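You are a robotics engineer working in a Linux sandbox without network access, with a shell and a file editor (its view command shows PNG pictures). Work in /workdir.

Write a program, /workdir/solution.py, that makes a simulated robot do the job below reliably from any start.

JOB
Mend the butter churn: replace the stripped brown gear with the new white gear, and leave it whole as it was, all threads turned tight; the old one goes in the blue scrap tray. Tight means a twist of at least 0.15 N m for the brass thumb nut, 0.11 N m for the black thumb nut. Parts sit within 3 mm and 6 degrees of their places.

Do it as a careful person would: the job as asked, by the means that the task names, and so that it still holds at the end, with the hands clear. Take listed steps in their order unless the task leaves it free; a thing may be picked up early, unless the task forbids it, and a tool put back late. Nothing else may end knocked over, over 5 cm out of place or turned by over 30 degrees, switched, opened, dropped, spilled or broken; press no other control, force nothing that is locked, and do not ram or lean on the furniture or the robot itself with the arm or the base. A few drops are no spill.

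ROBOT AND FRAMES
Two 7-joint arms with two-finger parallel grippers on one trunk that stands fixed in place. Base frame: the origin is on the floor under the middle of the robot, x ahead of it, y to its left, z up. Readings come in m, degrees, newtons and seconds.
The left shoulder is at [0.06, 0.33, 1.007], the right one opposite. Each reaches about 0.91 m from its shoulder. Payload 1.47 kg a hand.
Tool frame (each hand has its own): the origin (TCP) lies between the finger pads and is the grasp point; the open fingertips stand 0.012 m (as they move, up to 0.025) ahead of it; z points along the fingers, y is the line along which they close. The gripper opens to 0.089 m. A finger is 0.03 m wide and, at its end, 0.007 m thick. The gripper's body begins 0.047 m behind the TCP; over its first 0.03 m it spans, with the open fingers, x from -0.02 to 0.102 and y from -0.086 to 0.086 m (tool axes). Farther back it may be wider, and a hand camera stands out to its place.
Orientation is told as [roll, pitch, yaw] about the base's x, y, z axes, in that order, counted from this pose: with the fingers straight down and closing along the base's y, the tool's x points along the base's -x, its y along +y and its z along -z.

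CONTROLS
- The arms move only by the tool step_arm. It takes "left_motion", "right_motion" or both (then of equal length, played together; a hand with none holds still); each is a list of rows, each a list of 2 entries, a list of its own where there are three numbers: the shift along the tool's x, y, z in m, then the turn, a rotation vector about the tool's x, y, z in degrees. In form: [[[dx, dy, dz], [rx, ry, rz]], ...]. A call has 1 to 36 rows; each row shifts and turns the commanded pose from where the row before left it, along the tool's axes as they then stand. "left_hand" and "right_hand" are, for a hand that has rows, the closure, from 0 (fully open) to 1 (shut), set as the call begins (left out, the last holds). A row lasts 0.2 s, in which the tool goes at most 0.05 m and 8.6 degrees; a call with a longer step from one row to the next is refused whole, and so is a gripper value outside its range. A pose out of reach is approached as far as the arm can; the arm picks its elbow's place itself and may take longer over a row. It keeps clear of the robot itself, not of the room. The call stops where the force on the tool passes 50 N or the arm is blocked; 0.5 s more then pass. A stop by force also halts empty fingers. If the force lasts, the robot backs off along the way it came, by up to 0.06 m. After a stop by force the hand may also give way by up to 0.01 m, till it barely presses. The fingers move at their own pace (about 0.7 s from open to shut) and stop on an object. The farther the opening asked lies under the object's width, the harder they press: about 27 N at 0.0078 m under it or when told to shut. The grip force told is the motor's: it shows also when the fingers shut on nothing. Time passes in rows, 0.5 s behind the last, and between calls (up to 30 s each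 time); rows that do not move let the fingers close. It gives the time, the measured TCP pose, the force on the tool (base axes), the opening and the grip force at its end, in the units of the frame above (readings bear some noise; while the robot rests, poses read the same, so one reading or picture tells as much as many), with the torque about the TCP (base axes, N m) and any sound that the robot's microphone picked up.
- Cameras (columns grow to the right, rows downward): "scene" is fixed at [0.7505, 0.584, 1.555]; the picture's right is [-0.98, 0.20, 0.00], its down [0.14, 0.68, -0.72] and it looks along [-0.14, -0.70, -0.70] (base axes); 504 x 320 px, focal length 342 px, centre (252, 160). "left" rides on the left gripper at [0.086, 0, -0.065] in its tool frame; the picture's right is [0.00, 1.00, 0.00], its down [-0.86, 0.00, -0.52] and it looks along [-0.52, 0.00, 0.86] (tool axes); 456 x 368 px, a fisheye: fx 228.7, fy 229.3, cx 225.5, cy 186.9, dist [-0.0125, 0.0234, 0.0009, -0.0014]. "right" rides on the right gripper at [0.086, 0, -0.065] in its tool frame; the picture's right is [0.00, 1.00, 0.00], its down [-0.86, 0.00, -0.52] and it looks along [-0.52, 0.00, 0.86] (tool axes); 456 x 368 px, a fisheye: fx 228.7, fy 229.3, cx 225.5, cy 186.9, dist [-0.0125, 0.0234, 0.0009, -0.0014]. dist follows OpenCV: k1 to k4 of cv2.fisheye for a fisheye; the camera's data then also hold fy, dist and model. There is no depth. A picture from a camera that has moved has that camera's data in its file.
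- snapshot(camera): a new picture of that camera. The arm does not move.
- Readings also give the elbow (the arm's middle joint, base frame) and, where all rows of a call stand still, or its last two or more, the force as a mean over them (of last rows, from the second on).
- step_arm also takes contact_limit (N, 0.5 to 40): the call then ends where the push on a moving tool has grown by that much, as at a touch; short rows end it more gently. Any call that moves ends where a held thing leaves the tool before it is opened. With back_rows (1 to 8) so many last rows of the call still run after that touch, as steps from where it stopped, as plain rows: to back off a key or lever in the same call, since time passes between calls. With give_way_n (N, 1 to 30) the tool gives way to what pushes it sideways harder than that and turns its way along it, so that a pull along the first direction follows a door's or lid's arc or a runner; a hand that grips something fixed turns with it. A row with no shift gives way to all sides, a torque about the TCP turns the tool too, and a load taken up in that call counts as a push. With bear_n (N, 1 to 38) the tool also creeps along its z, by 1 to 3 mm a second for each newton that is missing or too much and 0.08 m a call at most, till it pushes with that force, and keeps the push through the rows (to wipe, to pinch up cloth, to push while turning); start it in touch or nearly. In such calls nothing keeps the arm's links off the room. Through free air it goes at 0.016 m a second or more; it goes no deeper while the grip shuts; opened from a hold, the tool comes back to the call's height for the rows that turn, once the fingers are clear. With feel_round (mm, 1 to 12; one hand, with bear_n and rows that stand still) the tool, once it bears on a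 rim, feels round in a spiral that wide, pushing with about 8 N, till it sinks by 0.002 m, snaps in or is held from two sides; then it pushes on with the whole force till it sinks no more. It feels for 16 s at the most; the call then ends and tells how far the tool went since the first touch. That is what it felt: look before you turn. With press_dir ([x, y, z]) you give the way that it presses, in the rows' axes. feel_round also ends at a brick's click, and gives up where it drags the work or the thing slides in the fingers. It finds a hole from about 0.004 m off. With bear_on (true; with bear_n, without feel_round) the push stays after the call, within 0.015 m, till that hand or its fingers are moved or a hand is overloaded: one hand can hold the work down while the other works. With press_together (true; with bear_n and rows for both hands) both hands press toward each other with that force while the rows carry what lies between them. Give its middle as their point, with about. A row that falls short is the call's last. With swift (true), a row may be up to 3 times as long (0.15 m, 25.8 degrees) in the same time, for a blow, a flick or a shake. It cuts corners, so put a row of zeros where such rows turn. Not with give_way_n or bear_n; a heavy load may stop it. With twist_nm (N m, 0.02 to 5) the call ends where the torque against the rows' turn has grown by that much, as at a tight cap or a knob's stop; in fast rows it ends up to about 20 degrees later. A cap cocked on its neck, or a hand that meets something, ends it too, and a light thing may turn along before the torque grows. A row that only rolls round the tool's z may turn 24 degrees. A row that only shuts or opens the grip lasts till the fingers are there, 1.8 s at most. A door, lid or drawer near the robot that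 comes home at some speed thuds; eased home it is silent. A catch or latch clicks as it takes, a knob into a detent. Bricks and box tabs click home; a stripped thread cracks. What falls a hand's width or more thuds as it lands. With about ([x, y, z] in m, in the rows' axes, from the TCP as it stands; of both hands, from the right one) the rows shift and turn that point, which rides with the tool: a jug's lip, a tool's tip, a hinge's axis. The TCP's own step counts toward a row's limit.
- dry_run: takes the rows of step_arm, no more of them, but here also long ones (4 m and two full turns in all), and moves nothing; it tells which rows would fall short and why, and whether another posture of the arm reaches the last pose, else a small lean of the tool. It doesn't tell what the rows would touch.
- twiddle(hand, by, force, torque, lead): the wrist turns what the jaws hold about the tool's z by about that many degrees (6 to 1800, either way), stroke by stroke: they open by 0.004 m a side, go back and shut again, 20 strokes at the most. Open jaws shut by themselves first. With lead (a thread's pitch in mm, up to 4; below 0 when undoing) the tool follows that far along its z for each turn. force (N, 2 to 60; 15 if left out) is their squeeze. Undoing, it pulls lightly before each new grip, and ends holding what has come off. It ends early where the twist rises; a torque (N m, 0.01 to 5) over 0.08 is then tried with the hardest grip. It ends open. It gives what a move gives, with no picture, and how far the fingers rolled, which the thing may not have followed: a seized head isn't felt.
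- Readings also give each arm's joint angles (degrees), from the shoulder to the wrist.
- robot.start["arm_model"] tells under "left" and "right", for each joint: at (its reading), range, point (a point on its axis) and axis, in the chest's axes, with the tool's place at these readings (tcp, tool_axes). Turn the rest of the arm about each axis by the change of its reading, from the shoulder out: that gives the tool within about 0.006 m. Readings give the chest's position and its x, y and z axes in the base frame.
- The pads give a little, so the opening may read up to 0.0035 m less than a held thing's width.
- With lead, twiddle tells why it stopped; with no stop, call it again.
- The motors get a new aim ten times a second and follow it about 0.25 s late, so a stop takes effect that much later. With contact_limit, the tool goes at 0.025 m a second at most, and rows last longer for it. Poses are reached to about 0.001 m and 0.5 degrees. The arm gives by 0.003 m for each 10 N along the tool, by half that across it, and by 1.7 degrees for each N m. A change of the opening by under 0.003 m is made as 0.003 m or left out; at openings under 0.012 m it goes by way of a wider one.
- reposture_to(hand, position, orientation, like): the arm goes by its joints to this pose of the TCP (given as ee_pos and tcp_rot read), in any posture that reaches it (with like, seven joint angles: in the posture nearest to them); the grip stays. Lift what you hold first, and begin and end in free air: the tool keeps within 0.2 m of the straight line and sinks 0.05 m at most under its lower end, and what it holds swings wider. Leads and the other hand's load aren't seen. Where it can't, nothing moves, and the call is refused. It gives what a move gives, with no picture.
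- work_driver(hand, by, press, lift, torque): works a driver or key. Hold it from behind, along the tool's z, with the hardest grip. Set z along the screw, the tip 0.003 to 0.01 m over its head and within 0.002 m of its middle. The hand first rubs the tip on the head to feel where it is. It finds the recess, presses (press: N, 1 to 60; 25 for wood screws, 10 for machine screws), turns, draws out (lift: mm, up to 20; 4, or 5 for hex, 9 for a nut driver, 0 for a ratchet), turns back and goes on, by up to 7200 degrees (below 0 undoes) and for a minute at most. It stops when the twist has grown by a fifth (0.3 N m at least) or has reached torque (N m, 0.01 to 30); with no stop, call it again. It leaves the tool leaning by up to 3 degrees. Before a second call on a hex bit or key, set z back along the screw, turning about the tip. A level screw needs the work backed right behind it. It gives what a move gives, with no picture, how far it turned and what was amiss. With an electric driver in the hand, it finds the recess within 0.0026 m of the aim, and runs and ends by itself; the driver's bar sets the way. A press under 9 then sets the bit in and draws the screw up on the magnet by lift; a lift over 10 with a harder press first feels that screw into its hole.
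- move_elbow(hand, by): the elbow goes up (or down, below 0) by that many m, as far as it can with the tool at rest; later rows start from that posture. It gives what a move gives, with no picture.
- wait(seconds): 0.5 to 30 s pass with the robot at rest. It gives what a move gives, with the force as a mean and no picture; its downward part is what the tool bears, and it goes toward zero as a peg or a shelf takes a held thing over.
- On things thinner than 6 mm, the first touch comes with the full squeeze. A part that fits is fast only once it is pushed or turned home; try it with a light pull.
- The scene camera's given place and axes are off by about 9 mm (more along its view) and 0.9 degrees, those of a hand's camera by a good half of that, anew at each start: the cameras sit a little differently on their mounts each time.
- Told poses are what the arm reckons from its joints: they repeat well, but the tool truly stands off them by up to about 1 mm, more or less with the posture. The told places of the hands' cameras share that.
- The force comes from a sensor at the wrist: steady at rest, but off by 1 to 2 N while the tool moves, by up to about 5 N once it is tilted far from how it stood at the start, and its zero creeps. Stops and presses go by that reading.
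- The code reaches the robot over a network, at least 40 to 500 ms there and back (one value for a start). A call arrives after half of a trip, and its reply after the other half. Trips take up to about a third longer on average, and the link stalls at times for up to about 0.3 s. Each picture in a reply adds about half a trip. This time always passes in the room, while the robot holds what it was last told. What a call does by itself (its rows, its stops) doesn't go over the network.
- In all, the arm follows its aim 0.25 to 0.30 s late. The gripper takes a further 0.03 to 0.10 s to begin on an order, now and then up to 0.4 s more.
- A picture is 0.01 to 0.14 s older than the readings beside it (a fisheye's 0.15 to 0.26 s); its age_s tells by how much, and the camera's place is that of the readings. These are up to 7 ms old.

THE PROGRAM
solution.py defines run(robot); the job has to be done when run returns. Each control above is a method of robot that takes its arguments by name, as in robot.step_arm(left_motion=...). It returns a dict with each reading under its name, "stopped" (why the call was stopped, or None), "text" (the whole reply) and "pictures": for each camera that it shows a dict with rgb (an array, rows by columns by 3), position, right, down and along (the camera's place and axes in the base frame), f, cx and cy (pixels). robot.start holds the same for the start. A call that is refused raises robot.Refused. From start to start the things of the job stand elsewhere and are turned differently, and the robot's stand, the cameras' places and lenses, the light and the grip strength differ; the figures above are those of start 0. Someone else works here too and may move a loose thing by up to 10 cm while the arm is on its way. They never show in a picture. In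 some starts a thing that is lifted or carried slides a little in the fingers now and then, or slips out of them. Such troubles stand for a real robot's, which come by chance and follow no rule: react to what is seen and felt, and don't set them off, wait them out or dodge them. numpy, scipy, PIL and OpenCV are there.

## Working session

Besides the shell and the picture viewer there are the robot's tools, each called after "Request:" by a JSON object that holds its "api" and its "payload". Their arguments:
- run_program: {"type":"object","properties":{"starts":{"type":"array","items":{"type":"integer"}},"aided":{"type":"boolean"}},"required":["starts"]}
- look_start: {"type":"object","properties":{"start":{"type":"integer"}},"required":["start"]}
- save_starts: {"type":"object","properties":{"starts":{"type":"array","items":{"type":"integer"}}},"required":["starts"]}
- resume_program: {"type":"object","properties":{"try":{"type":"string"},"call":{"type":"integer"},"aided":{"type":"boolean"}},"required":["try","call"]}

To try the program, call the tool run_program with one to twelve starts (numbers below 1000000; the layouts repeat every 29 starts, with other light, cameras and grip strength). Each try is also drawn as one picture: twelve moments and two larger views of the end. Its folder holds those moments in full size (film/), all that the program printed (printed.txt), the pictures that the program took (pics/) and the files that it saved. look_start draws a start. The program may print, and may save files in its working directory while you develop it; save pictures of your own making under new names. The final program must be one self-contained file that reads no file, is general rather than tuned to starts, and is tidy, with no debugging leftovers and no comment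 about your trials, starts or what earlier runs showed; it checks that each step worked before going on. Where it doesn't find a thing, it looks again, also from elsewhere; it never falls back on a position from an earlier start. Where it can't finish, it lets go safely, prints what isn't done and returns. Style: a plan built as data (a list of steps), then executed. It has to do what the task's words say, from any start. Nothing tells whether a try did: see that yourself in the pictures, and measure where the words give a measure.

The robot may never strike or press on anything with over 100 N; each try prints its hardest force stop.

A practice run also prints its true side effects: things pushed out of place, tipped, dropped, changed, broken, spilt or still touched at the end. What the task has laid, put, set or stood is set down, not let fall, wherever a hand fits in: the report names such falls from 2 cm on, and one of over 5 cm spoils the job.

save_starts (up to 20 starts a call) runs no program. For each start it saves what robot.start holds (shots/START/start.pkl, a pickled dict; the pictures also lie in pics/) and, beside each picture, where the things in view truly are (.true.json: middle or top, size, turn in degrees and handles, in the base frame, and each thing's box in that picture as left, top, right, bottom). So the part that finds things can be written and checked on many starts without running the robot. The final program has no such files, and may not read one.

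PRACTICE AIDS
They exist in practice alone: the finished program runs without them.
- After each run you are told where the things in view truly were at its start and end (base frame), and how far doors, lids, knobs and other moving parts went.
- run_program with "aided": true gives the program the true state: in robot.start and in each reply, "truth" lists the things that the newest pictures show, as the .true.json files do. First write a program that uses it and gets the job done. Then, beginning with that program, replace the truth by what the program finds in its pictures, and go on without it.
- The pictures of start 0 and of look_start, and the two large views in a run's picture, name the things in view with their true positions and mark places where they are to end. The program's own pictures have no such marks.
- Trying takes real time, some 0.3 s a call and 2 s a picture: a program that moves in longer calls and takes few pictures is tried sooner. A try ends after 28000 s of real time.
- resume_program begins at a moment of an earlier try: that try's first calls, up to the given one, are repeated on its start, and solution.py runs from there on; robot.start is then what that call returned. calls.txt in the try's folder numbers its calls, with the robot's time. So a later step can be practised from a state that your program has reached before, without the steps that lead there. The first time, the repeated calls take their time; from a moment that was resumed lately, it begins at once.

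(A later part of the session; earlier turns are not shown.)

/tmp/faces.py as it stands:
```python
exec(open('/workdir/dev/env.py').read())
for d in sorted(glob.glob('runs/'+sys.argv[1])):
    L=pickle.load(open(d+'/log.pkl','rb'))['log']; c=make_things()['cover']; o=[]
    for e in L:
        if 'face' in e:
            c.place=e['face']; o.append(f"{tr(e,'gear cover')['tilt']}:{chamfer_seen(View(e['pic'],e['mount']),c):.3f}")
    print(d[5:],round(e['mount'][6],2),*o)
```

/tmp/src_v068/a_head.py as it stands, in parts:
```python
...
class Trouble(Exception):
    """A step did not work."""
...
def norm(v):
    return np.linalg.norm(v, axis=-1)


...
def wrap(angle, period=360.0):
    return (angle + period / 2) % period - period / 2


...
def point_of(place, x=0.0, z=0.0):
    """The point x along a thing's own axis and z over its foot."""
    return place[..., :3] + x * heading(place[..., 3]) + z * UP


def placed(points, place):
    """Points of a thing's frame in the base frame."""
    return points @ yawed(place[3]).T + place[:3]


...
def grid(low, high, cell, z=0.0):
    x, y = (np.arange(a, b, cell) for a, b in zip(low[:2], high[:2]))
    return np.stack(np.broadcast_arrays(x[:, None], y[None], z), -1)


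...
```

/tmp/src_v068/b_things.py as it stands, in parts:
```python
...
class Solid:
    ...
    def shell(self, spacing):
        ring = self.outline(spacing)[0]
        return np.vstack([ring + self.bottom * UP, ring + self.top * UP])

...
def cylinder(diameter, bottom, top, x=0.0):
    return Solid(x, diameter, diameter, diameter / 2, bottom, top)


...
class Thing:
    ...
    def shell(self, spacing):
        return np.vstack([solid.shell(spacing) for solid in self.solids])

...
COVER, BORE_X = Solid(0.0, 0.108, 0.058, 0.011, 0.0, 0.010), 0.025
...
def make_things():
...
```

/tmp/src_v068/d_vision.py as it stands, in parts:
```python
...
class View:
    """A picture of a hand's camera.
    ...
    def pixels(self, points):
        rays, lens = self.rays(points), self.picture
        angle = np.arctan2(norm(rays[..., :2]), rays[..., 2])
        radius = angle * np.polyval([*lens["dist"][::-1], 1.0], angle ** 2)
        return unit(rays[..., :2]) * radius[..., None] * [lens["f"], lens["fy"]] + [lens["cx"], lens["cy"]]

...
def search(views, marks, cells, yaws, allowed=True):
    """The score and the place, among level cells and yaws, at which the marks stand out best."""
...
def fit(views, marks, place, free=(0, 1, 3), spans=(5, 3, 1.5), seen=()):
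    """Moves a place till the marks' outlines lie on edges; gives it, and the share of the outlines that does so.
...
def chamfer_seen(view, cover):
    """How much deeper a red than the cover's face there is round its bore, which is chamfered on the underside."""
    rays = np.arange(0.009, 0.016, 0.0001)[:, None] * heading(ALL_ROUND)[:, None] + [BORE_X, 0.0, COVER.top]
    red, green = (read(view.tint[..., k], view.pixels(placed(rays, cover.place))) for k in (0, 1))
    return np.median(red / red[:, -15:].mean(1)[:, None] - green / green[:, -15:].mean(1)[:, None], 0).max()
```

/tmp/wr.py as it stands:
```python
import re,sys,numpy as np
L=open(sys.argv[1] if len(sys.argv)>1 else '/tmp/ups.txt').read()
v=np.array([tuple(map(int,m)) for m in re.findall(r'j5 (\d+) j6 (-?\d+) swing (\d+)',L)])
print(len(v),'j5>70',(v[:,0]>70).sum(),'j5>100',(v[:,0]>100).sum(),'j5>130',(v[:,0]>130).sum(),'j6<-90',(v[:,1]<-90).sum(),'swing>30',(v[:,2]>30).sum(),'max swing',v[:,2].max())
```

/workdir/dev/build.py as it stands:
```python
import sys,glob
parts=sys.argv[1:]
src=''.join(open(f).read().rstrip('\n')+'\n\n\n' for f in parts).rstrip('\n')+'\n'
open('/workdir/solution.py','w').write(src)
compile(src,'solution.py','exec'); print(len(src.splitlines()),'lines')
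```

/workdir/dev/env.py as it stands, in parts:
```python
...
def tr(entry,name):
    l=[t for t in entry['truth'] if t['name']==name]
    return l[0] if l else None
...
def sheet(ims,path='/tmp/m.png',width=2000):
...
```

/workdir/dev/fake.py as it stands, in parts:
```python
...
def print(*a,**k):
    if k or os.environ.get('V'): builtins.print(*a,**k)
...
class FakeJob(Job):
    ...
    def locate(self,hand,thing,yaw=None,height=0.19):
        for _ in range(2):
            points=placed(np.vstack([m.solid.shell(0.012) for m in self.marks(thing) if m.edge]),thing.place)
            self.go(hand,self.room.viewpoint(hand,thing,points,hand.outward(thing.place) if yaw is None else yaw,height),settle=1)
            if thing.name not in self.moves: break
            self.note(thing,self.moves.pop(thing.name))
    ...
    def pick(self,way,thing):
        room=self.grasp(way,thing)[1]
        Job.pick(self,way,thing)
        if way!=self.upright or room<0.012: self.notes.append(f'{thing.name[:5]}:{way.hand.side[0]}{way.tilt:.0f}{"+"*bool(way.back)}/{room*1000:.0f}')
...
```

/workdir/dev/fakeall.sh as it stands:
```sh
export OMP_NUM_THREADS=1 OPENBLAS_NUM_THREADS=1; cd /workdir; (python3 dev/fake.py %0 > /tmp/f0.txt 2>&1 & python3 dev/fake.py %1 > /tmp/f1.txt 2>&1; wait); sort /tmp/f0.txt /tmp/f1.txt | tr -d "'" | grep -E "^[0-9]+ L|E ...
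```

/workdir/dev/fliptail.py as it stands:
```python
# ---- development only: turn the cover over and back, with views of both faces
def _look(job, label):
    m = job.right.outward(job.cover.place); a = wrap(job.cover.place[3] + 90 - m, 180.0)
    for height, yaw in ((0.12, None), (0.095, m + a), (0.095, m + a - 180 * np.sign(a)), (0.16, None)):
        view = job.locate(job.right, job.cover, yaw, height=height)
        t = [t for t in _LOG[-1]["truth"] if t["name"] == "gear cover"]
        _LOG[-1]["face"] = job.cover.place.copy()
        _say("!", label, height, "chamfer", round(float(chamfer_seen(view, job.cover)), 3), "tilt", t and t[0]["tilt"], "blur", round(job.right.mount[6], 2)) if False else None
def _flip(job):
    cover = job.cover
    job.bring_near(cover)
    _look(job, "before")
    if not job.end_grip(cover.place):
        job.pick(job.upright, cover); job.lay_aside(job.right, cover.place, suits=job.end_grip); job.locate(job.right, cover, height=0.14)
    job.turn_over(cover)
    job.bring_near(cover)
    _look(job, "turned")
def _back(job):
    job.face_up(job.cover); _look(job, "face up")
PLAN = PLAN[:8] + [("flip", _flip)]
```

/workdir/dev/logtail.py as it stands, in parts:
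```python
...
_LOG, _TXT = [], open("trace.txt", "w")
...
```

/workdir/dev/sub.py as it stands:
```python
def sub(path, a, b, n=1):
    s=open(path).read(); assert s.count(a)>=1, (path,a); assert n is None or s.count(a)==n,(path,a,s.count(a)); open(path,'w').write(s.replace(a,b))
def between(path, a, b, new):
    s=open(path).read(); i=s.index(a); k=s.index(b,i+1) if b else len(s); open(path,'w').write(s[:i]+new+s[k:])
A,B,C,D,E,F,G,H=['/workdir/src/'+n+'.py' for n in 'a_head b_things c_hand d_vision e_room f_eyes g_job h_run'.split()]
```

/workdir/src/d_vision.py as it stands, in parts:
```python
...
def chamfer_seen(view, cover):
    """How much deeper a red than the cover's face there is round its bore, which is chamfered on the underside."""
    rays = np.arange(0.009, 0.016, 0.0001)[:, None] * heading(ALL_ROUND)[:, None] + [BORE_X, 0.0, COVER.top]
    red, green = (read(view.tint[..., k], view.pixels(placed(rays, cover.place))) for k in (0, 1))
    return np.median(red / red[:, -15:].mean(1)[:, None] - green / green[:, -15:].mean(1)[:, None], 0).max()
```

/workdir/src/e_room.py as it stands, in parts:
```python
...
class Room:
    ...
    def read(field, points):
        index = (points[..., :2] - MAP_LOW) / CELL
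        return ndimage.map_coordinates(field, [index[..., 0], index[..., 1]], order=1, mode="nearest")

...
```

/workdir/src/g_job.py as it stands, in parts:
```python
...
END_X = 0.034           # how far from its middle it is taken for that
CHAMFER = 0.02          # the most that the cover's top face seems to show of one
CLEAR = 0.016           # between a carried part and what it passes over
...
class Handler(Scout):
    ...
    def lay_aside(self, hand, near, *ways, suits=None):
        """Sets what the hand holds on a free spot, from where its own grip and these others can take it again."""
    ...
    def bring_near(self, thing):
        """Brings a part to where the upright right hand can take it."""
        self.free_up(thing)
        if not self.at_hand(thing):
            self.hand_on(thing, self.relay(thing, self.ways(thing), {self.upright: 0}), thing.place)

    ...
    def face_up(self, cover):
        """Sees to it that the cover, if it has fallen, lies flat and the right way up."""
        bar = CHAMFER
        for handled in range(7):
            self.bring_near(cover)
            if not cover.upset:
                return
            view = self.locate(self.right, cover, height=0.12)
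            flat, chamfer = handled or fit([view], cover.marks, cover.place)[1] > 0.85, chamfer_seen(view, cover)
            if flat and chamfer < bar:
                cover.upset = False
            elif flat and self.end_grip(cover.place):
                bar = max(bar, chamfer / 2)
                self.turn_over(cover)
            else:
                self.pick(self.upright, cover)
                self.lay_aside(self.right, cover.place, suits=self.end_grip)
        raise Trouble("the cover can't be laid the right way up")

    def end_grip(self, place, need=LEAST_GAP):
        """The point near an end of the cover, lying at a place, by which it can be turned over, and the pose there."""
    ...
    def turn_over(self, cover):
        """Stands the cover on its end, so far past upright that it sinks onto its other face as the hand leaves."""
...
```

```bash
cd /workdir && time bash dev/fakeall.sh | cut -c1-170; (A=8 W=1 python3 dev/upsets.py fall 2 > /tmp/fall_after.txt 2>&1; cp /tmp/ups.txt /tmp/ups_after.txt) > /dev/null 2>&1 &
```

```text
30 L1 ok [Er30>18, Er18>5, Er7>23, brown:l0/30, white:l16/30, Er28>6, Er6>-16, Er-32>-14, Er-14>4] rows 1011 least 0.018 j5 38 j6 19 swing 22 15s
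31 L2 ok [brown:r8/30, white:r45/24, Er-39>-29, Er-29>-19] rows 945 least 0.020 j5 43 j6 -25 swing 16 10s
32 L3 ok [brown:l16/30, white:r8/13, Er23>7, Er7>-8] rows 1095 least 0.014 j5 35 j6 25 swing 16 11s
33 L4 ok [Er39>24, Er24>10, Er3>11, brown:l0/27, white:r31/30] rows 1056 least 0.006 j5 35 j6 32 swing 15 15s
34 L5 ok [brown:l16/30, white:r31/29] rows 1050 least 0.017 j5 35 j6 25 swing 0 13s
35 L6 ok [Er19>-1, brown:l45/30, white:l0/30, Er-6>7] rows 1112 least 0.017 j5 38 j6 -37 swing 19 16s
36 L7 ok [Er48>36, Er36>24, brown:l0/30, churn[ 0.  0. 30.], white:r45/18, churn[  0.  -0. -30.]] rows 1203 least 0.027 j5 35 j6 18 swing 12 14s
37 L8 ok [Er51>35, brown:l8/20, white:l8/30, Er42>21] rows 1091 least 0.015 j5 35 j6 26 swing 21 13s
38 L9 ok [brown:l8/24, white:l16/30] rows 1001 least 0.017 j5 35 j6 35 swing 0 12s
39 L10 ok [Er46>33, Er43>27, Er27>11, Er-13>0, Er0>13, brown:l16/30, white:l0/30] rows 1062 least 0.014 j5 35 j6 25 swing 16 12s
40 L11 ok [brown:l0/29] rows 1026 least 0.015 j5 37 j6 25 swing 0 13s
41 L12 ok [brown:l16/30, white:r8/30, Er30>13, Er13>-5] rows 1085 least 0.010 j5 35 j6 19 swing 18 11s
42 L13 ok [brown:l31/30] rows 1024 least 0.097 j5 50 j6 -9 swing 0 9s
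43 L14 ok [Er55>41, Er41>27] rows 840 least 0.014 j5 39 j6 34 swing 14 7s
44 L15 ok [brown:l0/21, white:l0/30] rows 1042 least 0.020 j5 35 j6 28 swing 0 12s
45 L16 ok [] rows 878 least 0.036 j5 43 j6 27 swing 0 9s
46 L17 ok [Er45>29, Er29>13, brown:l16/30, churn[-0.04 -0.05  0.  ], white:r45+/19, Er8>-6, churn[0.04 0.05 0.  ]] rows 1196 least 0.027 j5 37 j6 -21 swing 24 14s
47 L18 ok [brown:l0/30, Er35>28] rows 1005 least 0.005 j5 49 j6 27 swing 8 13s
48 L19 ok [Er33>20, Er20>6, brown:l0/30, white:l24/30] rows 1065 least 0.025 j5 35 j6 28 swing 13 13s
49 L20 ok [Er46>23, Er-13>-37, Er-9>-25, brown:r24/22, Er-15>-31, Er-31>-47, brown:l8/30, white:l8/30, white:r24/30, Er-55>-67] rows 1243 least 0.007 j5 61 j6 31 swing 23
50 L21 ok [Er12>-4, brown:r24/30, Er17>2, Er2>-12] rows 948 least 0.009 j5 35 j6 18 swing 16 7s
51 L22 ok [brown:l0/29, Er42>22, Er22>1] rows 946 least 0.012 j5 52 j6 25 swing 21 11s
52 L23 ok [brown:l0/30, white:l31/30] rows 1085 least 0.007 j5 37 j6 -4 swing 0 11s
53 L24 ok [Er51>38, Er38>25, brown:l0/30, white:l31/30, Er-6>17] rows 1035 least 0.022 j5 35 j6 -7 swing 23 15s
54 L25 ok [brown:l38/30, white:r16/30, Er22>7, Er7>-9, Er11>-2, Er-2>-15] rows 1068 least 0.011 j5 35 j6 -16 swing 16 13s
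55 L26 ok [brown:l8/30, white:r16/30, Er49>27, Er27>5, Er22>1] rows 1072 least 0.010 j5 48 j6 31 swing 22 10s
56 L27 ok [brown:r16/30] rows 915 least 0.032 j5 35 j6 29 swing 0 11s
57 L28 ok [brown:r24/30, white:r24/30, Er46>30, Er30>13] rows 927 least 0.027 j5 39 j6 20 swing 17 9s
58 L0 ok [brown:r8/30, white:l38/30, Er23>2] rows 1011 least 0.010 j5 35 j6 -11 swing 22 12s
real	3m4.398s
user	6m3.810s
sys	0m1.354s
```

```bash
cd /workdir && cat > /tmp/holes4.py <<'E'
exec(open('/workdir/dev/env.py').read())
c=make_things()['cover']
for d in sorted(glob.glob('runs/'+sys.argv[1])):
    L=pickle.load(open(d+'/log.pkl','rb'))['log']
    for e in L:
        if 'face' in e and tr(e,'gear cover'):
            c.place=e['face']; v=View(e['pic'],e['mount']); t=tr(e,'gear cover'); b=point_of(c.place,BORE_X,0.01); r=v.eye-b
            ring=placed(cylinder(0.034,0.01,0.01,BORE_X).shell(0.003),c.place); g=np.median(read(v.tint[...,1],v.pixels(ring))/read(v.tint[...,0],v.pixels(ring)))
            print(d[9:],t['tilt'],f"ch {chamfer_seen(v,c):.3f} eye-bore {np.round(r,3)} obl {np.degrees(np.arctan2(norm(r[:2]),r[2])):.0f} g/r {g:.2f} err {1000*norm(c.place[:2]-t['centre'][:2]):.1f} dyaw {wrap(c.place[3]-t['yaw']):.0f} share {fit([v],c.marks,c.place)[1]:.2f}")
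E
python3 /tmp/holes4.py '070*' | awk '$2==180 || $4>0.006'
```

```text
start120 180 ch 0.019 eye-bore [0.022 0.024 0.165] obl 11 g/r 0.48 err 1.1 dyaw 1 share 1.00
start120 180 ch 0.056 eye-bore [ 0.04  -0.004  0.098] obl 22 g/r 0.47 err 0.8 dyaw 1 share 0.91
start120 180 ch 0.063 eye-bore [-0.002  0.036  0.098] obl 20 g/r 0.41 err 1.2 dyaw 1 share 1.00
start120 180 ch 0.002 eye-bore [0.023 0.023 0.165] obl 11 g/r 0.48 err 1.1 dyaw 1 share 1.00
start148 180 ch 0.079 eye-bore [ 0.029 -0.003  0.165] obl 10 g/r 0.54 err 1.7 dyaw -0 share 1.00
start148 180 ch 0.062 eye-bore [0.026 0.019 0.098] obl 18 g/r 0.44 err 1.6 dyaw -0 share 0.84
start148 180 ch 0.111 eye-bore [ 0.009 -0.065  0.138] obl 26 g/r 0.60 err 2.0 dyaw -0 share 0.97
start148 180 ch 0.099 eye-bore [ 0.03  -0.001  0.164] obl 10 g/r 0.53 err 1.4 dyaw -0 share 1.00
start169 0 ch 0.009 eye-bore [-0.063  0.016  0.127] obl 27 g/r 0.36 err 2.3 dyaw -1 share 0.82
start169 0 ch 0.012 eye-bore [-0.016  0.024  0.112] obl 15 g/r 0.45 err 0.1 dyaw -0 share 1.00
start169 0 ch 0.008 eye-bore [-0.003  0.035  0.088] obl 22 g/r 0.36 err 0.6 dyaw -0 share 1.00
start169 0 ch 0.018 eye-bore [-0.052 -0.074  0.129] obl 35 g/r 0.51 err 1.4 dyaw -1 share 0.76
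start336 180 ch 0.026 eye-bore [0.028 0.003 0.153] obl 10 g/r 0.45 err 1.4 dyaw 0 share 1.00
start336 180 ch 0.089 eye-bore [-0.013 -0.018  0.126] obl 10 g/r 0.53 err 1.1 dyaw 0 share 1.00
start336 180 ch 0.050 eye-bore [-0.013  0.027  0.126] obl 13 g/r 0.41 err 1.3 dyaw 0 share 1.00
start336 180 ch 0.022 eye-bore [0.027 0.003 0.153] obl 10 g/r 0.45 err 1.5 dyaw 0 share 1.00
start353 180 ch 0.123 eye-bore [-0.026  0.004  0.168] obl 9 g/r 0.55 err 1.4 dyaw -1 share 1.00
start353 180 ch 0.142 eye-bore [-0.024 -0.02   0.104] obl 17 g/r 0.56 err 0.8 dyaw -0 share 0.90
start353 180 ch 0.107 eye-bore [-0.028  0.022  0.103] obl 19 g/r 0.42 err 1.4 dyaw -1 share 0.99
start353 180 ch 0.093 eye-bore [-0.026  0.004  0.169] obl 9 g/r 0.55 err 1.3 dyaw -1 share 1.00
start354 180 ch 0.087 eye-bore [ 0.017 -0.011  0.16 ] obl 7 g/r 0.52 err 2.0 dyaw 0 share 1.00
start354 180 ch 0.009 eye-bore [0.023 0.067 0.136] obl 28 g/r 0.32 err 0.7 dyaw 1 share 0.73
start354 180 ch 0.071 eye-bore [ 0.001 -0.055  0.136] obl 22 g/r 0.57 err 2.9 dyaw 0 share 1.00
start354 180 ch 0.118 eye-bore [ 0.017 -0.01   0.16 ] obl 7 g/r 0.52 err 2.3 dyaw 0 share 1.00
start76 0 ch 0.009 eye-bore [-0.054  0.044  0.102] obl 34 g/r 0.37 err 0.9 dyaw -0 share 0.85
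start76 180 ch 0.062 eye-bore [-0.015 -0.017  0.167] obl 8 g/r 0.58 err 1.0 dyaw 0 share 1.00
start76 180 ch 0.118 eye-bore [ 0.004 -0.034  0.101] obl 19 g/r 0.57 err 0.5 dyaw 0 share 0.94
start76 180 ch 0.087 eye-bore [-0.036 -0.005  0.101] obl 20 g/r 0.48 err 1.0 dyaw 0 share 0.97
start76 180 ch 0.071 eye-bore [-0.014 -0.017  0.167] obl 7 g/r 0.58 err 0.8 dyaw 0 share 1.00
start85 0 ch 0.018 eye-bore [ 0.016 -0.024  0.095] obl 17 g/r 0.59 err 1.4 dyaw -1 share 0.94
start85 180 ch 0.052 eye-bore [ 0.021 -0.006  0.16 ] obl 8 g/r 0.48 err 1.6 dyaw -2 share 1.00
start85 180 ch 0.152 eye-bore [ 0.019 -0.021  0.096] obl 16 g/r 0.57 err 1.1 dyaw -2 share 0.87
start85 180 ch 0.006 eye-bore [0.002 0.06  0.135] obl 24 g/r 0.33 err 1.2 dyaw -2 share 1.00
start85 180 ch 0.029 eye-bore [ 0.019 -0.009  0.16 ] obl 7 g/r 0.48 err 1.4 dyaw -2 share 1.00
```

```bash
cd /workdir && python3 - <<'E'
exec(open('dev/sub.py').read())
sub(G,'CHAMFER = 0.02  ','CHAMFER = 0.03  ')
sub(G,'''            view = self.locate(self.right, cover, height=0.12)
            flat, chamfer = handled or fit([view], cover.marks, cover.place)[1] > 0.85, chamfer_seen(view, cover)
''','''            chamfer = 0.0       # it shows only against the sheen that the face has from some sides
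            for yaw, height in ((cover.place[3] + 90, 0.095), (cover.place[3] - 90, 0.095), (None, 0.16)):
                view = self.locate(self.right, cover, yaw, height)
                chamfer = max(chamfer, chamfer_seen(view, cover))
            flat = handled or fit([view], cover.marks, cover.place)[1] > 0.85
''')
open('dev/fliptail.py','w').write('''# ---- development only: turn the cover over, and have the program find that out and turn it back
_seen = chamfer_seen
def chamfer_seen(view, cover):
    r = _seen(view, cover); _LOG[-1]["face"] = cover.place.copy(); print("   chamfer", round(float(r), 3)); return r
def _flip(job):
    cover = job.cover
    if getattr(job, "flipped", 0): return
    cover.upset = True
    job.face_up(cover)
    if not job.end_grip(cover.place):
        job.pick(job.upright, cover); job.lay_aside(job.right, cover.place, suits=job.end_grip); job.locate(job.right, cover, height=0.16)
    job.flipped = 1
    job.turn_over(cover)
def _back(job):
    job.face_up(job.cover)
    print("! tilt", [t["tilt"] for t in _LOG[-1]["truth"] if t["name"] == "gear cover"])
PLAN = PLAN[:8] + [("flip", _flip), ("back", _back)]
''')
E
python3 dev/build.py src/*.py dev/logtail.py dev/fliptail.py
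```

```text
1997 lines
```

Request:
{"api": "run_program", "payload": {"starts": [169,353,355,356,357,358], "aided": true}}

```text
start 169: the program ran to its end; ended at 672 s after 249 calls; force stops 0; side effects: none; picture: runs/071_start169/film.png
truly, at the start (base frame, m): butter churn middle [0.675, -0.022, 0.855], turned -110.0 degrees; new white gear middle [0.848, 0.102, 0.77], turned 49.0 degrees; gear cover middle [0.662, -0.059, 0.917], turned -110.0 degrees; churn crank middle [0.643, -0.112, 0.963], turned -110.0 degrees; brass thumb nut middle [0.675, -0.024, 0.929], turned -110.0 degrees; black thumb nut middle [0.653, -0.083, 0.969], turned -110.0 degrees; stripped brown gear middle [0.653, -0.083, 0.93], turned -110.0 degrees; churn scrap top [0.662, 0.239, 0.744], turned -57.0 degrees
truly, at the end (base frame, m): butter churn middle [0.675, -0.022, 0.855], turned -110.0 degrees; new white gear middle [0.848, 0.102, 0.77], turned 49.0 degrees; gear cover middle [0.723, -0.239, 0.745], turned -170.0 degrees; churn crank middle [0.731, -0.329, 0.762], turned 161.0 degrees; brass thumb nut middle [0.58, -0.026, 0.747], turned 169.0 degrees; black thumb nut middle [0.655, -0.341, 0.748], turned 83.0 degrees; stripped brown gear middle [0.654, -0.083, 0.93], turned -109.0 degrees; churn scrap top [0.662, 0.239, 0.744], turned -57.0 degrees; butter churn leaflet middle [1.034, -0.099, 0.873], turned -97.0 degrees
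Trouble at 'take off the brass nut': the brass nut has slipped out of the right hand
! tilt [0]
The churn is mended.

start 353: the program ran to its end; ended at 642 s after 244 calls; force stops 0; side effects: none; picture: runs/071_start353/film.png
truly, at the start (base frame, m): butter churn middle [0.688, -0.192, 0.855], turned -127.0 degrees; new white gear middle [0.849, -0.252, 0.77], turned -127.0 degrees; gear cover middle [0.664, -0.224, 0.917], turned -127.0 degrees; churn crank middle [0.631, -0.269, 0.963], turned -127.0 degrees; brass thumb nut middle [0.687, -0.194, 0.929], turned -127.0 degrees; black thumb nut middle [0.65, -0.244, 0.969], turned -127.0 degrees; stripped brown gear middle [0.649, -0.244, 0.93], turned -127.0 degrees; churn scrap top [0.74, 0.19, 0.744], turned -98.0 degrees
truly, at the end (base frame, m): butter churn middle [0.688, -0.192, 0.855], turned -127.0 degrees; new white gear middle [0.849, -0.252, 0.77], turned -127.0 degrees; gear cover middle [0.708, -0.426, 0.745], turned 170.0 degrees; churn crank middle [0.626, -0.011, 0.762], turned -148.0 degrees; brass thumb nut middle [0.611, -0.385, 0.747], turned 0.0 degrees; black thumb nut middle [0.654, -0.506, 0.748], turned 61.0 degrees; stripped brown gear middle [0.649, -0.244, 0.93], turned -126.0 degrees; churn scrap top [0.74, 0.19, 0.744], turned -98.0 degrees; butter churn leaflet middle [1.045, -0.259, 0.873], turned -80.0 degrees
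! tilt [0]
The churn is mended.

start 355: the program ran to its end; ended at 610 s after 242 calls; force stops 0; side effects: none; picture: runs/071_start355/film.png
truly, at the start (base frame, m): butter churn middle [0.682, -0.209, 0.855], turned -72.0 degrees; new white gear middle [0.868, -0.075, 0.77], turned 40.0 degrees; gear cover middle [0.694, -0.246, 0.917], turned -72.0 degrees; churn crank middle [0.712, -0.3, 0.963], turned -72.0 degrees; brass thumb nut middle [0.682, -0.21, 0.929], turned -72.0 degrees; black thumb nut middle [0.702, -0.27, 0.969], turned -72.0 degrees; stripped brown gear middle [0.702, -0.27, 0.93], turned -72.0 degrees; churn scrap top [0.679, 0.186, 0.744], turned -117.0 degrees
truly, at the end (base frame, m): butter churn middle [0.682, -0.209, 0.855], turned -71.0 degrees; new white gear middle [0.868, -0.075, 0.77], turned 40.0 degrees; gear cover middle [0.709, -0.436, 0.745], turned 170.0 degrees; churn crank middle [0.627, 0.006, 0.762], turned -150.0 degrees; brass thumb nut middle [0.61, -0.474, 0.747], turned 73.0 degrees; black thumb nut middle [0.61, -0.413, 0.748], turned 128.0 degrees; stripped brown gear middle [0.702, -0.27, 0.93], turned -71.0 degrees; churn scrap top [0.679, 0.186, 0.744], turned -117.0 degrees
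! tilt [0]
The churn is mended.

start 356: the program ran to its end; ended at 598 s after 253 calls; force stops 0; side effects: none; picture: runs/071_start356/film.png
truly, at the start (base frame, m): butter churn middle [0.64, -0.103, 0.855], turned -49.0 degrees; new white gear middle [0.768, 0.092, 0.77], turned 35.0 degrees; gear cover middle [0.666, -0.133, 0.917], turned -49.0 degrees; churn crank middle [0.703, -0.176, 0.963], turned -49.0 degrees; brass thumb nut middle [0.641, -0.105, 0.929], turned -49.0 degrees; black thumb nut middle [0.682, -0.152, 0.969], turned -49.0 degrees; stripped brown gear middle [0.682, -0.152, 0.93], turned -49.0 degrees; churn scrap top [0.767, 0.219, 0.744], turned 175.0 degrees
truly, at the end (base frame, m): butter churn middle [0.64, -0.104, 0.855], turned -49.0 degrees; new white gear middle [0.768, 0.092, 0.77], turned 35.0 degrees; gear cover middle [0.695, -0.34, 0.745], turned 179.0 degrees; churn crank middle [0.573, 0.09, 0.762], turned -138.0 degrees; black thumb nut middle [0.595, -0.295, 0.748], turned 148.0 degrees; stripped brown gear middle [0.682, -0.152, 0.93], turned -48.0 degrees; churn scrap top [0.767, 0.219, 0.744], turned 175.0 degrees
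! tilt [0]
The churn is mended.

start 357: the program ran to its end; ended at 504 s after 206 calls; force stops 0; side effects: none; picture: runs/071_start357/film.png
truly, at the start (base frame, m): butter churn middle [0.69, -0.202, 0.855], turned -102.0 degrees; new white gear middle [0.784, 0.1, 0.77], turned -91.0 degrees; gear cover middle [0.682, -0.241, 0.917], turned -102.0 degrees; churn crank middle [0.67, -0.296, 0.963], turned -102.0 degrees; brass thumb nut middle [0.69, -0.204, 0.929], turned -102.0 degrees; black thumb nut middle [0.677, -0.265, 0.969], turned -102.0 degrees; stripped brown gear middle [0.677, -0.265, 0.93], turned -102.0 degrees; churn scrap top [0.71, 0.285, 0.744], turned -95.0 degrees
truly, at the end (base frame, m): butter churn middle [0.69, -0.202, 0.855], turned -102.0 degrees; new white gear middle [0.784, 0.1, 0.77], turned -91.0 degrees; gear cover middle [0.625, -0.357, 0.745], turned 30.0 degrees; churn crank middle [0.73, -0.395, 0.762], turned 171.0 degrees; brass thumb nut middle [0.61, -0.056, 0.747], turned 75.0 degrees; black thumb nut middle [0.657, 0.005, 0.748], turned 137.0 degrees; stripped brown gear middle [0.677, -0.266, 0.93], turned -101.0 degrees; churn scrap top [0.71, 0.285, 0.744], turned -95.0 degrees; butter churn leaflet middle [0.959, -0.159, 0.873], turned -87.0 degrees
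Trouble at 'flip': there is no room for the cover
! tilt [0]
The churn is mended.

start 358: the program ran to its end; ended at 580 s after 241 calls; force stops 0; side effects: none; picture: runs/071_start358/film.png
truly, at the start (base frame, m): butter churn middle [0.67, -0.117, 0.855], turned -84.0 degrees; new white gear middle [0.612, 0.147, 0.77], turned -83.0 degrees; gear cover middle [0.674, -0.157, 0.917], turned -84.0 degrees; churn crank middle [0.679, -0.213, 0.963], turned -84.0 degrees; brass thumb nut middle [0.67, -0.119, 0.929], turned -84.0 degrees; black thumb nut middle [0.676, -0.181, 0.969], turned -84.0 degrees; stripped brown gear middle [0.676, -0.181, 0.93], turned -84.0 degrees; churn scrap top [0.822, 0.266, 0.744], turned -96.0 degrees
truly, at the end (base frame, m): butter churn middle [0.67, -0.117, 0.855], turned -84.0 degrees; new white gear middle [0.612, 0.147, 0.77], turned -83.0 degrees; gear cover middle [0.578, 0.023, 0.745], turned -140.0 degrees; churn crank middle [0.73, -0.34, 0.762], turned -178.0 degrees; brass thumb nut middle [0.566, -0.265, 0.747], turned -36.0 degrees; black thumb nut middle [0.58, -0.31, 0.748], turned 115.0 degrees; stripped brown gear middle [0.677, -0.182, 0.93], turned -83.0 degrees; churn scrap top [0.822, 0.266, 0.744], turned -96.0 degrees; blue scrap tray middle [0.822, 0.266, 0.751], turned -96.0 degrees
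Trouble at 'take off the cover': the cover has slipped out of the right hand
! tilt [0]
The churn is mended.
```

```bash
cd /workdir && python3 /tmp/faces.py '071*'; for s in 169 353 355 356 357 358; do python3 - $s <<'E'
import re,sys,numpy as np
t=open(f'/workdir/runs/071_start{sys.argv[1]}/trace.txt').read()
J=np.array([list(map(int,m.split())) for m in re.findall(r' j\[([-\d ]+)\]',t)])
print(sys.argv[1],'max j5',np.abs(J[:,4]).max(),'min j6',J[:,5].min(),'blocked',t.count('blocked'),'thuds',t.count('thud'),'turn_overs',t.count('turn_over>seize'),'min room',min(map(float,re.findall(r'set_elbow (-?[\d.]+)',t))))
E
done; cat /tmp/fall_after.txt | grep -v "^    " | cut -c1-250; pgrep -f upsets | wc -l
```

```text
071_start169 0.09 0:0.005 0:0.003 0:0.005 180:0.153 180:0.168 180:0.147 180:0.214 180:0.176 180:0.151 0:0.005 0:0.013 0:0.002
071_start353 0.2 0:0.005 0:0.025 0:0.006 180:0.106 180:0.166 180:0.047 180:0.051 180:0.103 180:0.070 0:0.003 0:0.015 0:0.002
071_start355 0.09 0:0.002 0:0.002 0:0.001 180:0.039 180:0.001 180:0.117 180:0.003 180:0.007 180:0.078 0:0.004 0:0.001 0:0.001
071_start356 0.22 0:0.001 0:0.002 0:0.001 180:0.003 180:0.084 180:0.076 180:0.007 180:0.043 180:0.004 0:0.002 0:0.005 0:0.001
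071_start357 0.22 0:0.001 0:0.002 0:0.003 0:0.006 0:0.007 0:0.002
071_start358 0.04 0:0.008 0:0.002 0:0.002 180:0.137 180:0.003 180:0.171 180:0.136 180:0.068 180:0.162 0:0.002 0:0.005 0:0.002
169 max j5 52 min j6 -74 blocked 0 thuds 1 turn_overs 2 min room 0.015
353 max j5 53 min j6 -76 blocked 0 thuds 0 turn_overs 2 min room 0.029
355 max j5 64 min j6 -76 blocked 0 thuds 0 turn_overs 2 min room 0.014
356 max j5 68 min j6 -79 blocked 0 thuds 0 turn_overs 2 min room 0.011
357 max j5 59 min j6 19 blocked 0 thuds 0 turn_overs 1 min room 0.02
358 max j5 49 min j6 -82 blocked 0 thuds 0 turn_overs 2 min room 0.023
3
```

```bash
cd /workdir && python3 - <<'E'
exec(open('dev/sub.py').read())
between(G,'    def face_up(self','    def end_grip(self','''    def face_up(self, cover):
        """Sees to it that the cover, if it has fallen, lies flat and the right way up.

        The chamfer of its underside shows only against the sheen that it has from some sides.
        """
        bar, chamfer = CHAMFER, 0.0
        for handled in range(7):
            self.bring_near(cover)
            if not cover.upset:
                return
            for yaw, height in ((cover.place[3] + 90, 0.095), (cover.place[3] - 90, 0.095), (None, 0.16)):
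                view = self.locate(self.right, cover, yaw, height)
                chamfer = max(chamfer, chamfer_seen(view, cover))
            flat = handled or fit([view], cover.marks, cover.place)[1] > 0.85
            if flat and chamfer < bar:
                cover.upset = False
            elif flat and self.end_grip(cover.place):
                bar, chamfer = np.clip(chamfer / 2, bar, 1.5 * CHAMFER), 0.0
                self.turn_over(cover)
            else:
                chamfer = chamfer if flat else 0.0
                self.pick(self.upright, cover)
                self.lay_aside(self.right, cover.place, suits=self.end_grip)
        raise Trouble("the cover can't be laid the right way up")

''')
E
ls /tmp/holes*.py /tmp/cover*.py 2>/dev/null; grep -l "1007" /tmp/*.py; for s in 1016 1023 1027 1036; do d=$(ls -d runs/*_start$s); echo $d $(ls $d/pics/*.png | wc -l); cat $d/printed.txt; done; ls runs/057_start1016/pics | head -8; cat runs/057_start1016/pics/$(ls runs/057_start1016/pics | grep json | tail -1)
```

```text
/tmp/holes.py
/tmp/holes2.py
/tmp/holes3.py
/tmp/holes4.py
/tmp/holes.py
/tmp/holes2.py
runs/057_start1016 43
Trouble at 'fit the cover': the cover has slipped out of the right hand
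The churn is mended.
runs/057_start1023 40
Trouble at 'fit the cover': the cover has slipped out of the right hand
The churn is mended.
runs/060_start1027 42
Trouble at 'fit the cover': the cover has slipped out of the right hand
The churn is mended.
runs/062_start1036 37
Trouble at 'take off the cover': the cover has slipped out of the right hand
The churn is mended.
000_left.json
000_left.png
000_right.json
000_right.png
000_scene.json
000_scene.png
005_right.json
005_right.png
{"position": [0.7211, -0.2165, 1.1087], "right": [-0.2386, -0.9711, 0.0003], "down": [-0.8306, 0.2042, 0.5182], "along": [-0.5032, 0.1233, -0.8553], "f": 228.7, "cx": 225.5, "cy": 186.9, "fy": 229.3, "dist": [-0.0125, 0.0234, 0.0009, -0.0014], "model": "fisheye", "age_s": 0.228}
```

```bash
cd /workdir && cat > dev/audit.py <<'E'
# which face of the cover was up, from the pictures of unaided tries: audit.py RUN...
exec(open('/workdir/dev/env.py').read())
import json
c=make_things()['cover']; ims=[]
for d in sys.argv[1:]:
    out=[]
    for f in sorted(glob.glob(d+'/pics/*_right.json')):
        p=json.load(open(f))
        if p['position'][2]>0.97: continue
        p['rgb']=cv2.imread(f[:-4]+'png')[...,::-1]; v=View(p,np.zeros(7)); e=np.array(p['position'])
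        s,pl=search([v],c.marks,grid(e-0.12,e+0.12,0.002,0.74),np.arange(0,360,7.5))
        if s<0.6: continue
        pl,sh=fit([v],c.marks,pl,free=(0,1,2,3),spans=(8,5,3,1.5))
        if sh<0.7 or abs(pl[2]-0.74)>0.02: continue
        c.place=pl; ch=chamfer_seen(v,c); out.append(f'{os.path.basename(f)[:3]}:{ch:.3f}')
        px=v.pixels(placed(grid([-0.056,-0.03],[0.056,0.03],0.0003,0.01),pl)).astype(np.float32).transpose(1,0,2)
        im=cv2.remap(np.ascontiguousarray(p['rgb'][...,::-1]),np.ascontiguousarray(px[::-1,:,0]),np.ascontiguousarray(px[::-1,:,1]),cv2.INTER_CUBIC)
        cv2.putText(im,f"{d[-4:]} {out[-1]}",(2,14),0,0.5,(0,255,0),1); last=im
    print(d,*out)
    if out: ims.append(last)
sheet(ims,width=760)
E
python3 dev/audit.py runs/057_start1016 runs/057_start1023 runs/060_start1027 runs/062_start1036 runs/054_start1007
```

```text
runs/057_start1016 248:0.007 266:0.001 276:0.001 278:0.002 280:0.001 287:0.002 291:0.001
runs/057_start1023 258:0.002 277:0.001 286:0.095 288:0.008 293:0.052
runs/060_start1027 266:0.002 275:0.022 278:0.164 280:0.117 282:0.008 286:0.120
runs/062_start1036 209:nan 211:0.001 214:nan 249:0.017 267:0.001
runs/054_start1007 214:0.001 263:0.002 276:0.001 286:0.015 288:0.001 290:0.002 294:0.004<string>:719: RuntimeWarning: divide by zero encountered in divide
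<string>:719: RuntimeWarning: invalid value encountered in divide
<string>:719: RuntimeWarning: invalid value encountered in subtract
```

View /tmp/m.png

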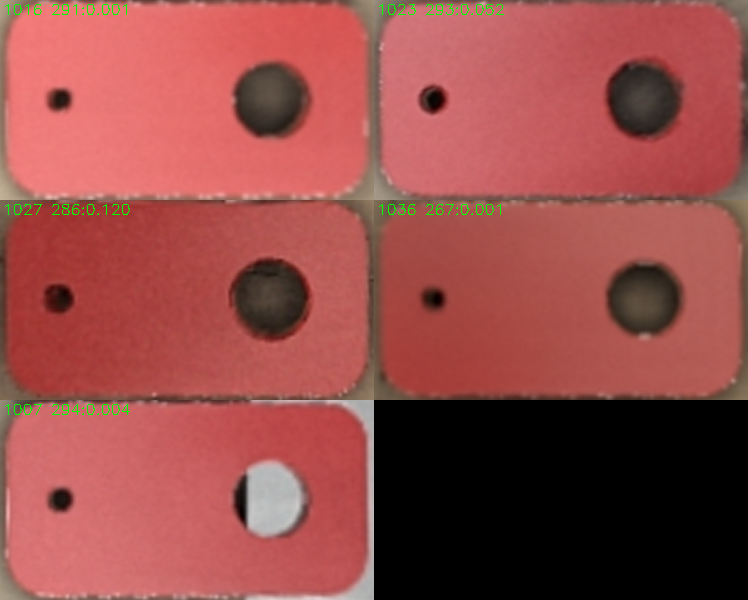

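```bash
cd /workdir && python3 - <<'E'
exec(open('dev/sub.py').read())
sub(D,'red, green = (read(view.tint[..., k], view.pixels(placed(rays, cover.place))) for k in (0, 1))','red, green = (read(view.tint[..., k], view.pixels(placed(rays, cover.place))) + 1e-3 for k in (0, 1))')
E
for i in $(seq 56); do pgrep -f upsets.py >/dev/null || break; sleep 10; done; grep -v "^    " /tmp/fall_after.txt | cut -c1-250; grep "^    " /tmp/fall_after.txt | grep -v " slip " | cut -c1-150 | sort | uniq -c | sort -rn | head -40
```

```text
black nut 0 of 85
brass nut 1 of 81
brown gear 0 of 52
cover 0 of 83
crank 1 of 79
white gear 0 of 49
44/4/1 fell to [ 0.761 -0.282] lying 21 churn [ 0.65 -0.17] [tip0>0.0, tip0>0.0, tip0>0.0, tip0>0.0, tip0>0.0, tip0>0.0, tip0>0.0] take off the crank: the crank cant be stood up j5 35 j6 36 swing 0 23s
49/5/0 fell to [ 0.619 -0.152] flat churn [ 0.69 -0.13] [] later: the brass nut cant be brought where it has to go j5 35 j6 39 swing 23 16s
      7     fell to [ 0.761 -0.282] lying 21 the crank can't be stood up recover>retrieve>retrieve 
      1     fell to [ 0.764 -0.128] flat the right hand has no clear way install>insert ('elbow', array([  0.75,  -0.16,   0.8 , 258.11,  -0.04,   0.  ]), arr
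      1     fell to [ 0.764 -0.128] flat the right hand has no clear way install>face_up>bring_near>free_up>drag>press_and_slide>locate>locate ('elbow', array
      1     fell to [ 0.672 -0.256] lying 207 the right hand has no clear way recover>retrieve>retrieve>tip_back>tip_back>come_down>come_down ('route', array(
      1     fell to [ 0.636 -0.35 ] flat the cover can't be brought where it has to go install>face_up>bring_near>relay 
```

```bash
cd /workdir && python3 /tmp/wr.py /tmp/ups_after.txt; awk 'length>120' src/*.py; (A=8 W=1 python3 dev/upsets.py move 2 > /tmp/move_after.txt 2>&1; cp /tmp/ups.txt /tmp/ups_move.txt; python3 dev/byjar.py 2 crank > /tmp/byjar_after.txt 2>&1) > /dev/null 2>&1 & python3 dev/build.py src/*.py && cp solution.py dev/keep/clean_v072.py && python3 -m pyflakes solution.py; grep -n "print(" solution.py
```

```text
429 j5>70 0 j5>100 0 j5>130 0 j6<-90 0 swing>30 0 max swing 24
1895 lines
1883:        print(f"Trouble at '{title}': {trouble}")
1893:            print("Not done:", "; ".join(title for title, *_ in PLAN[number:]))
1895:    print("The churn is mended.")
python3.13: No module named pyflakes
```

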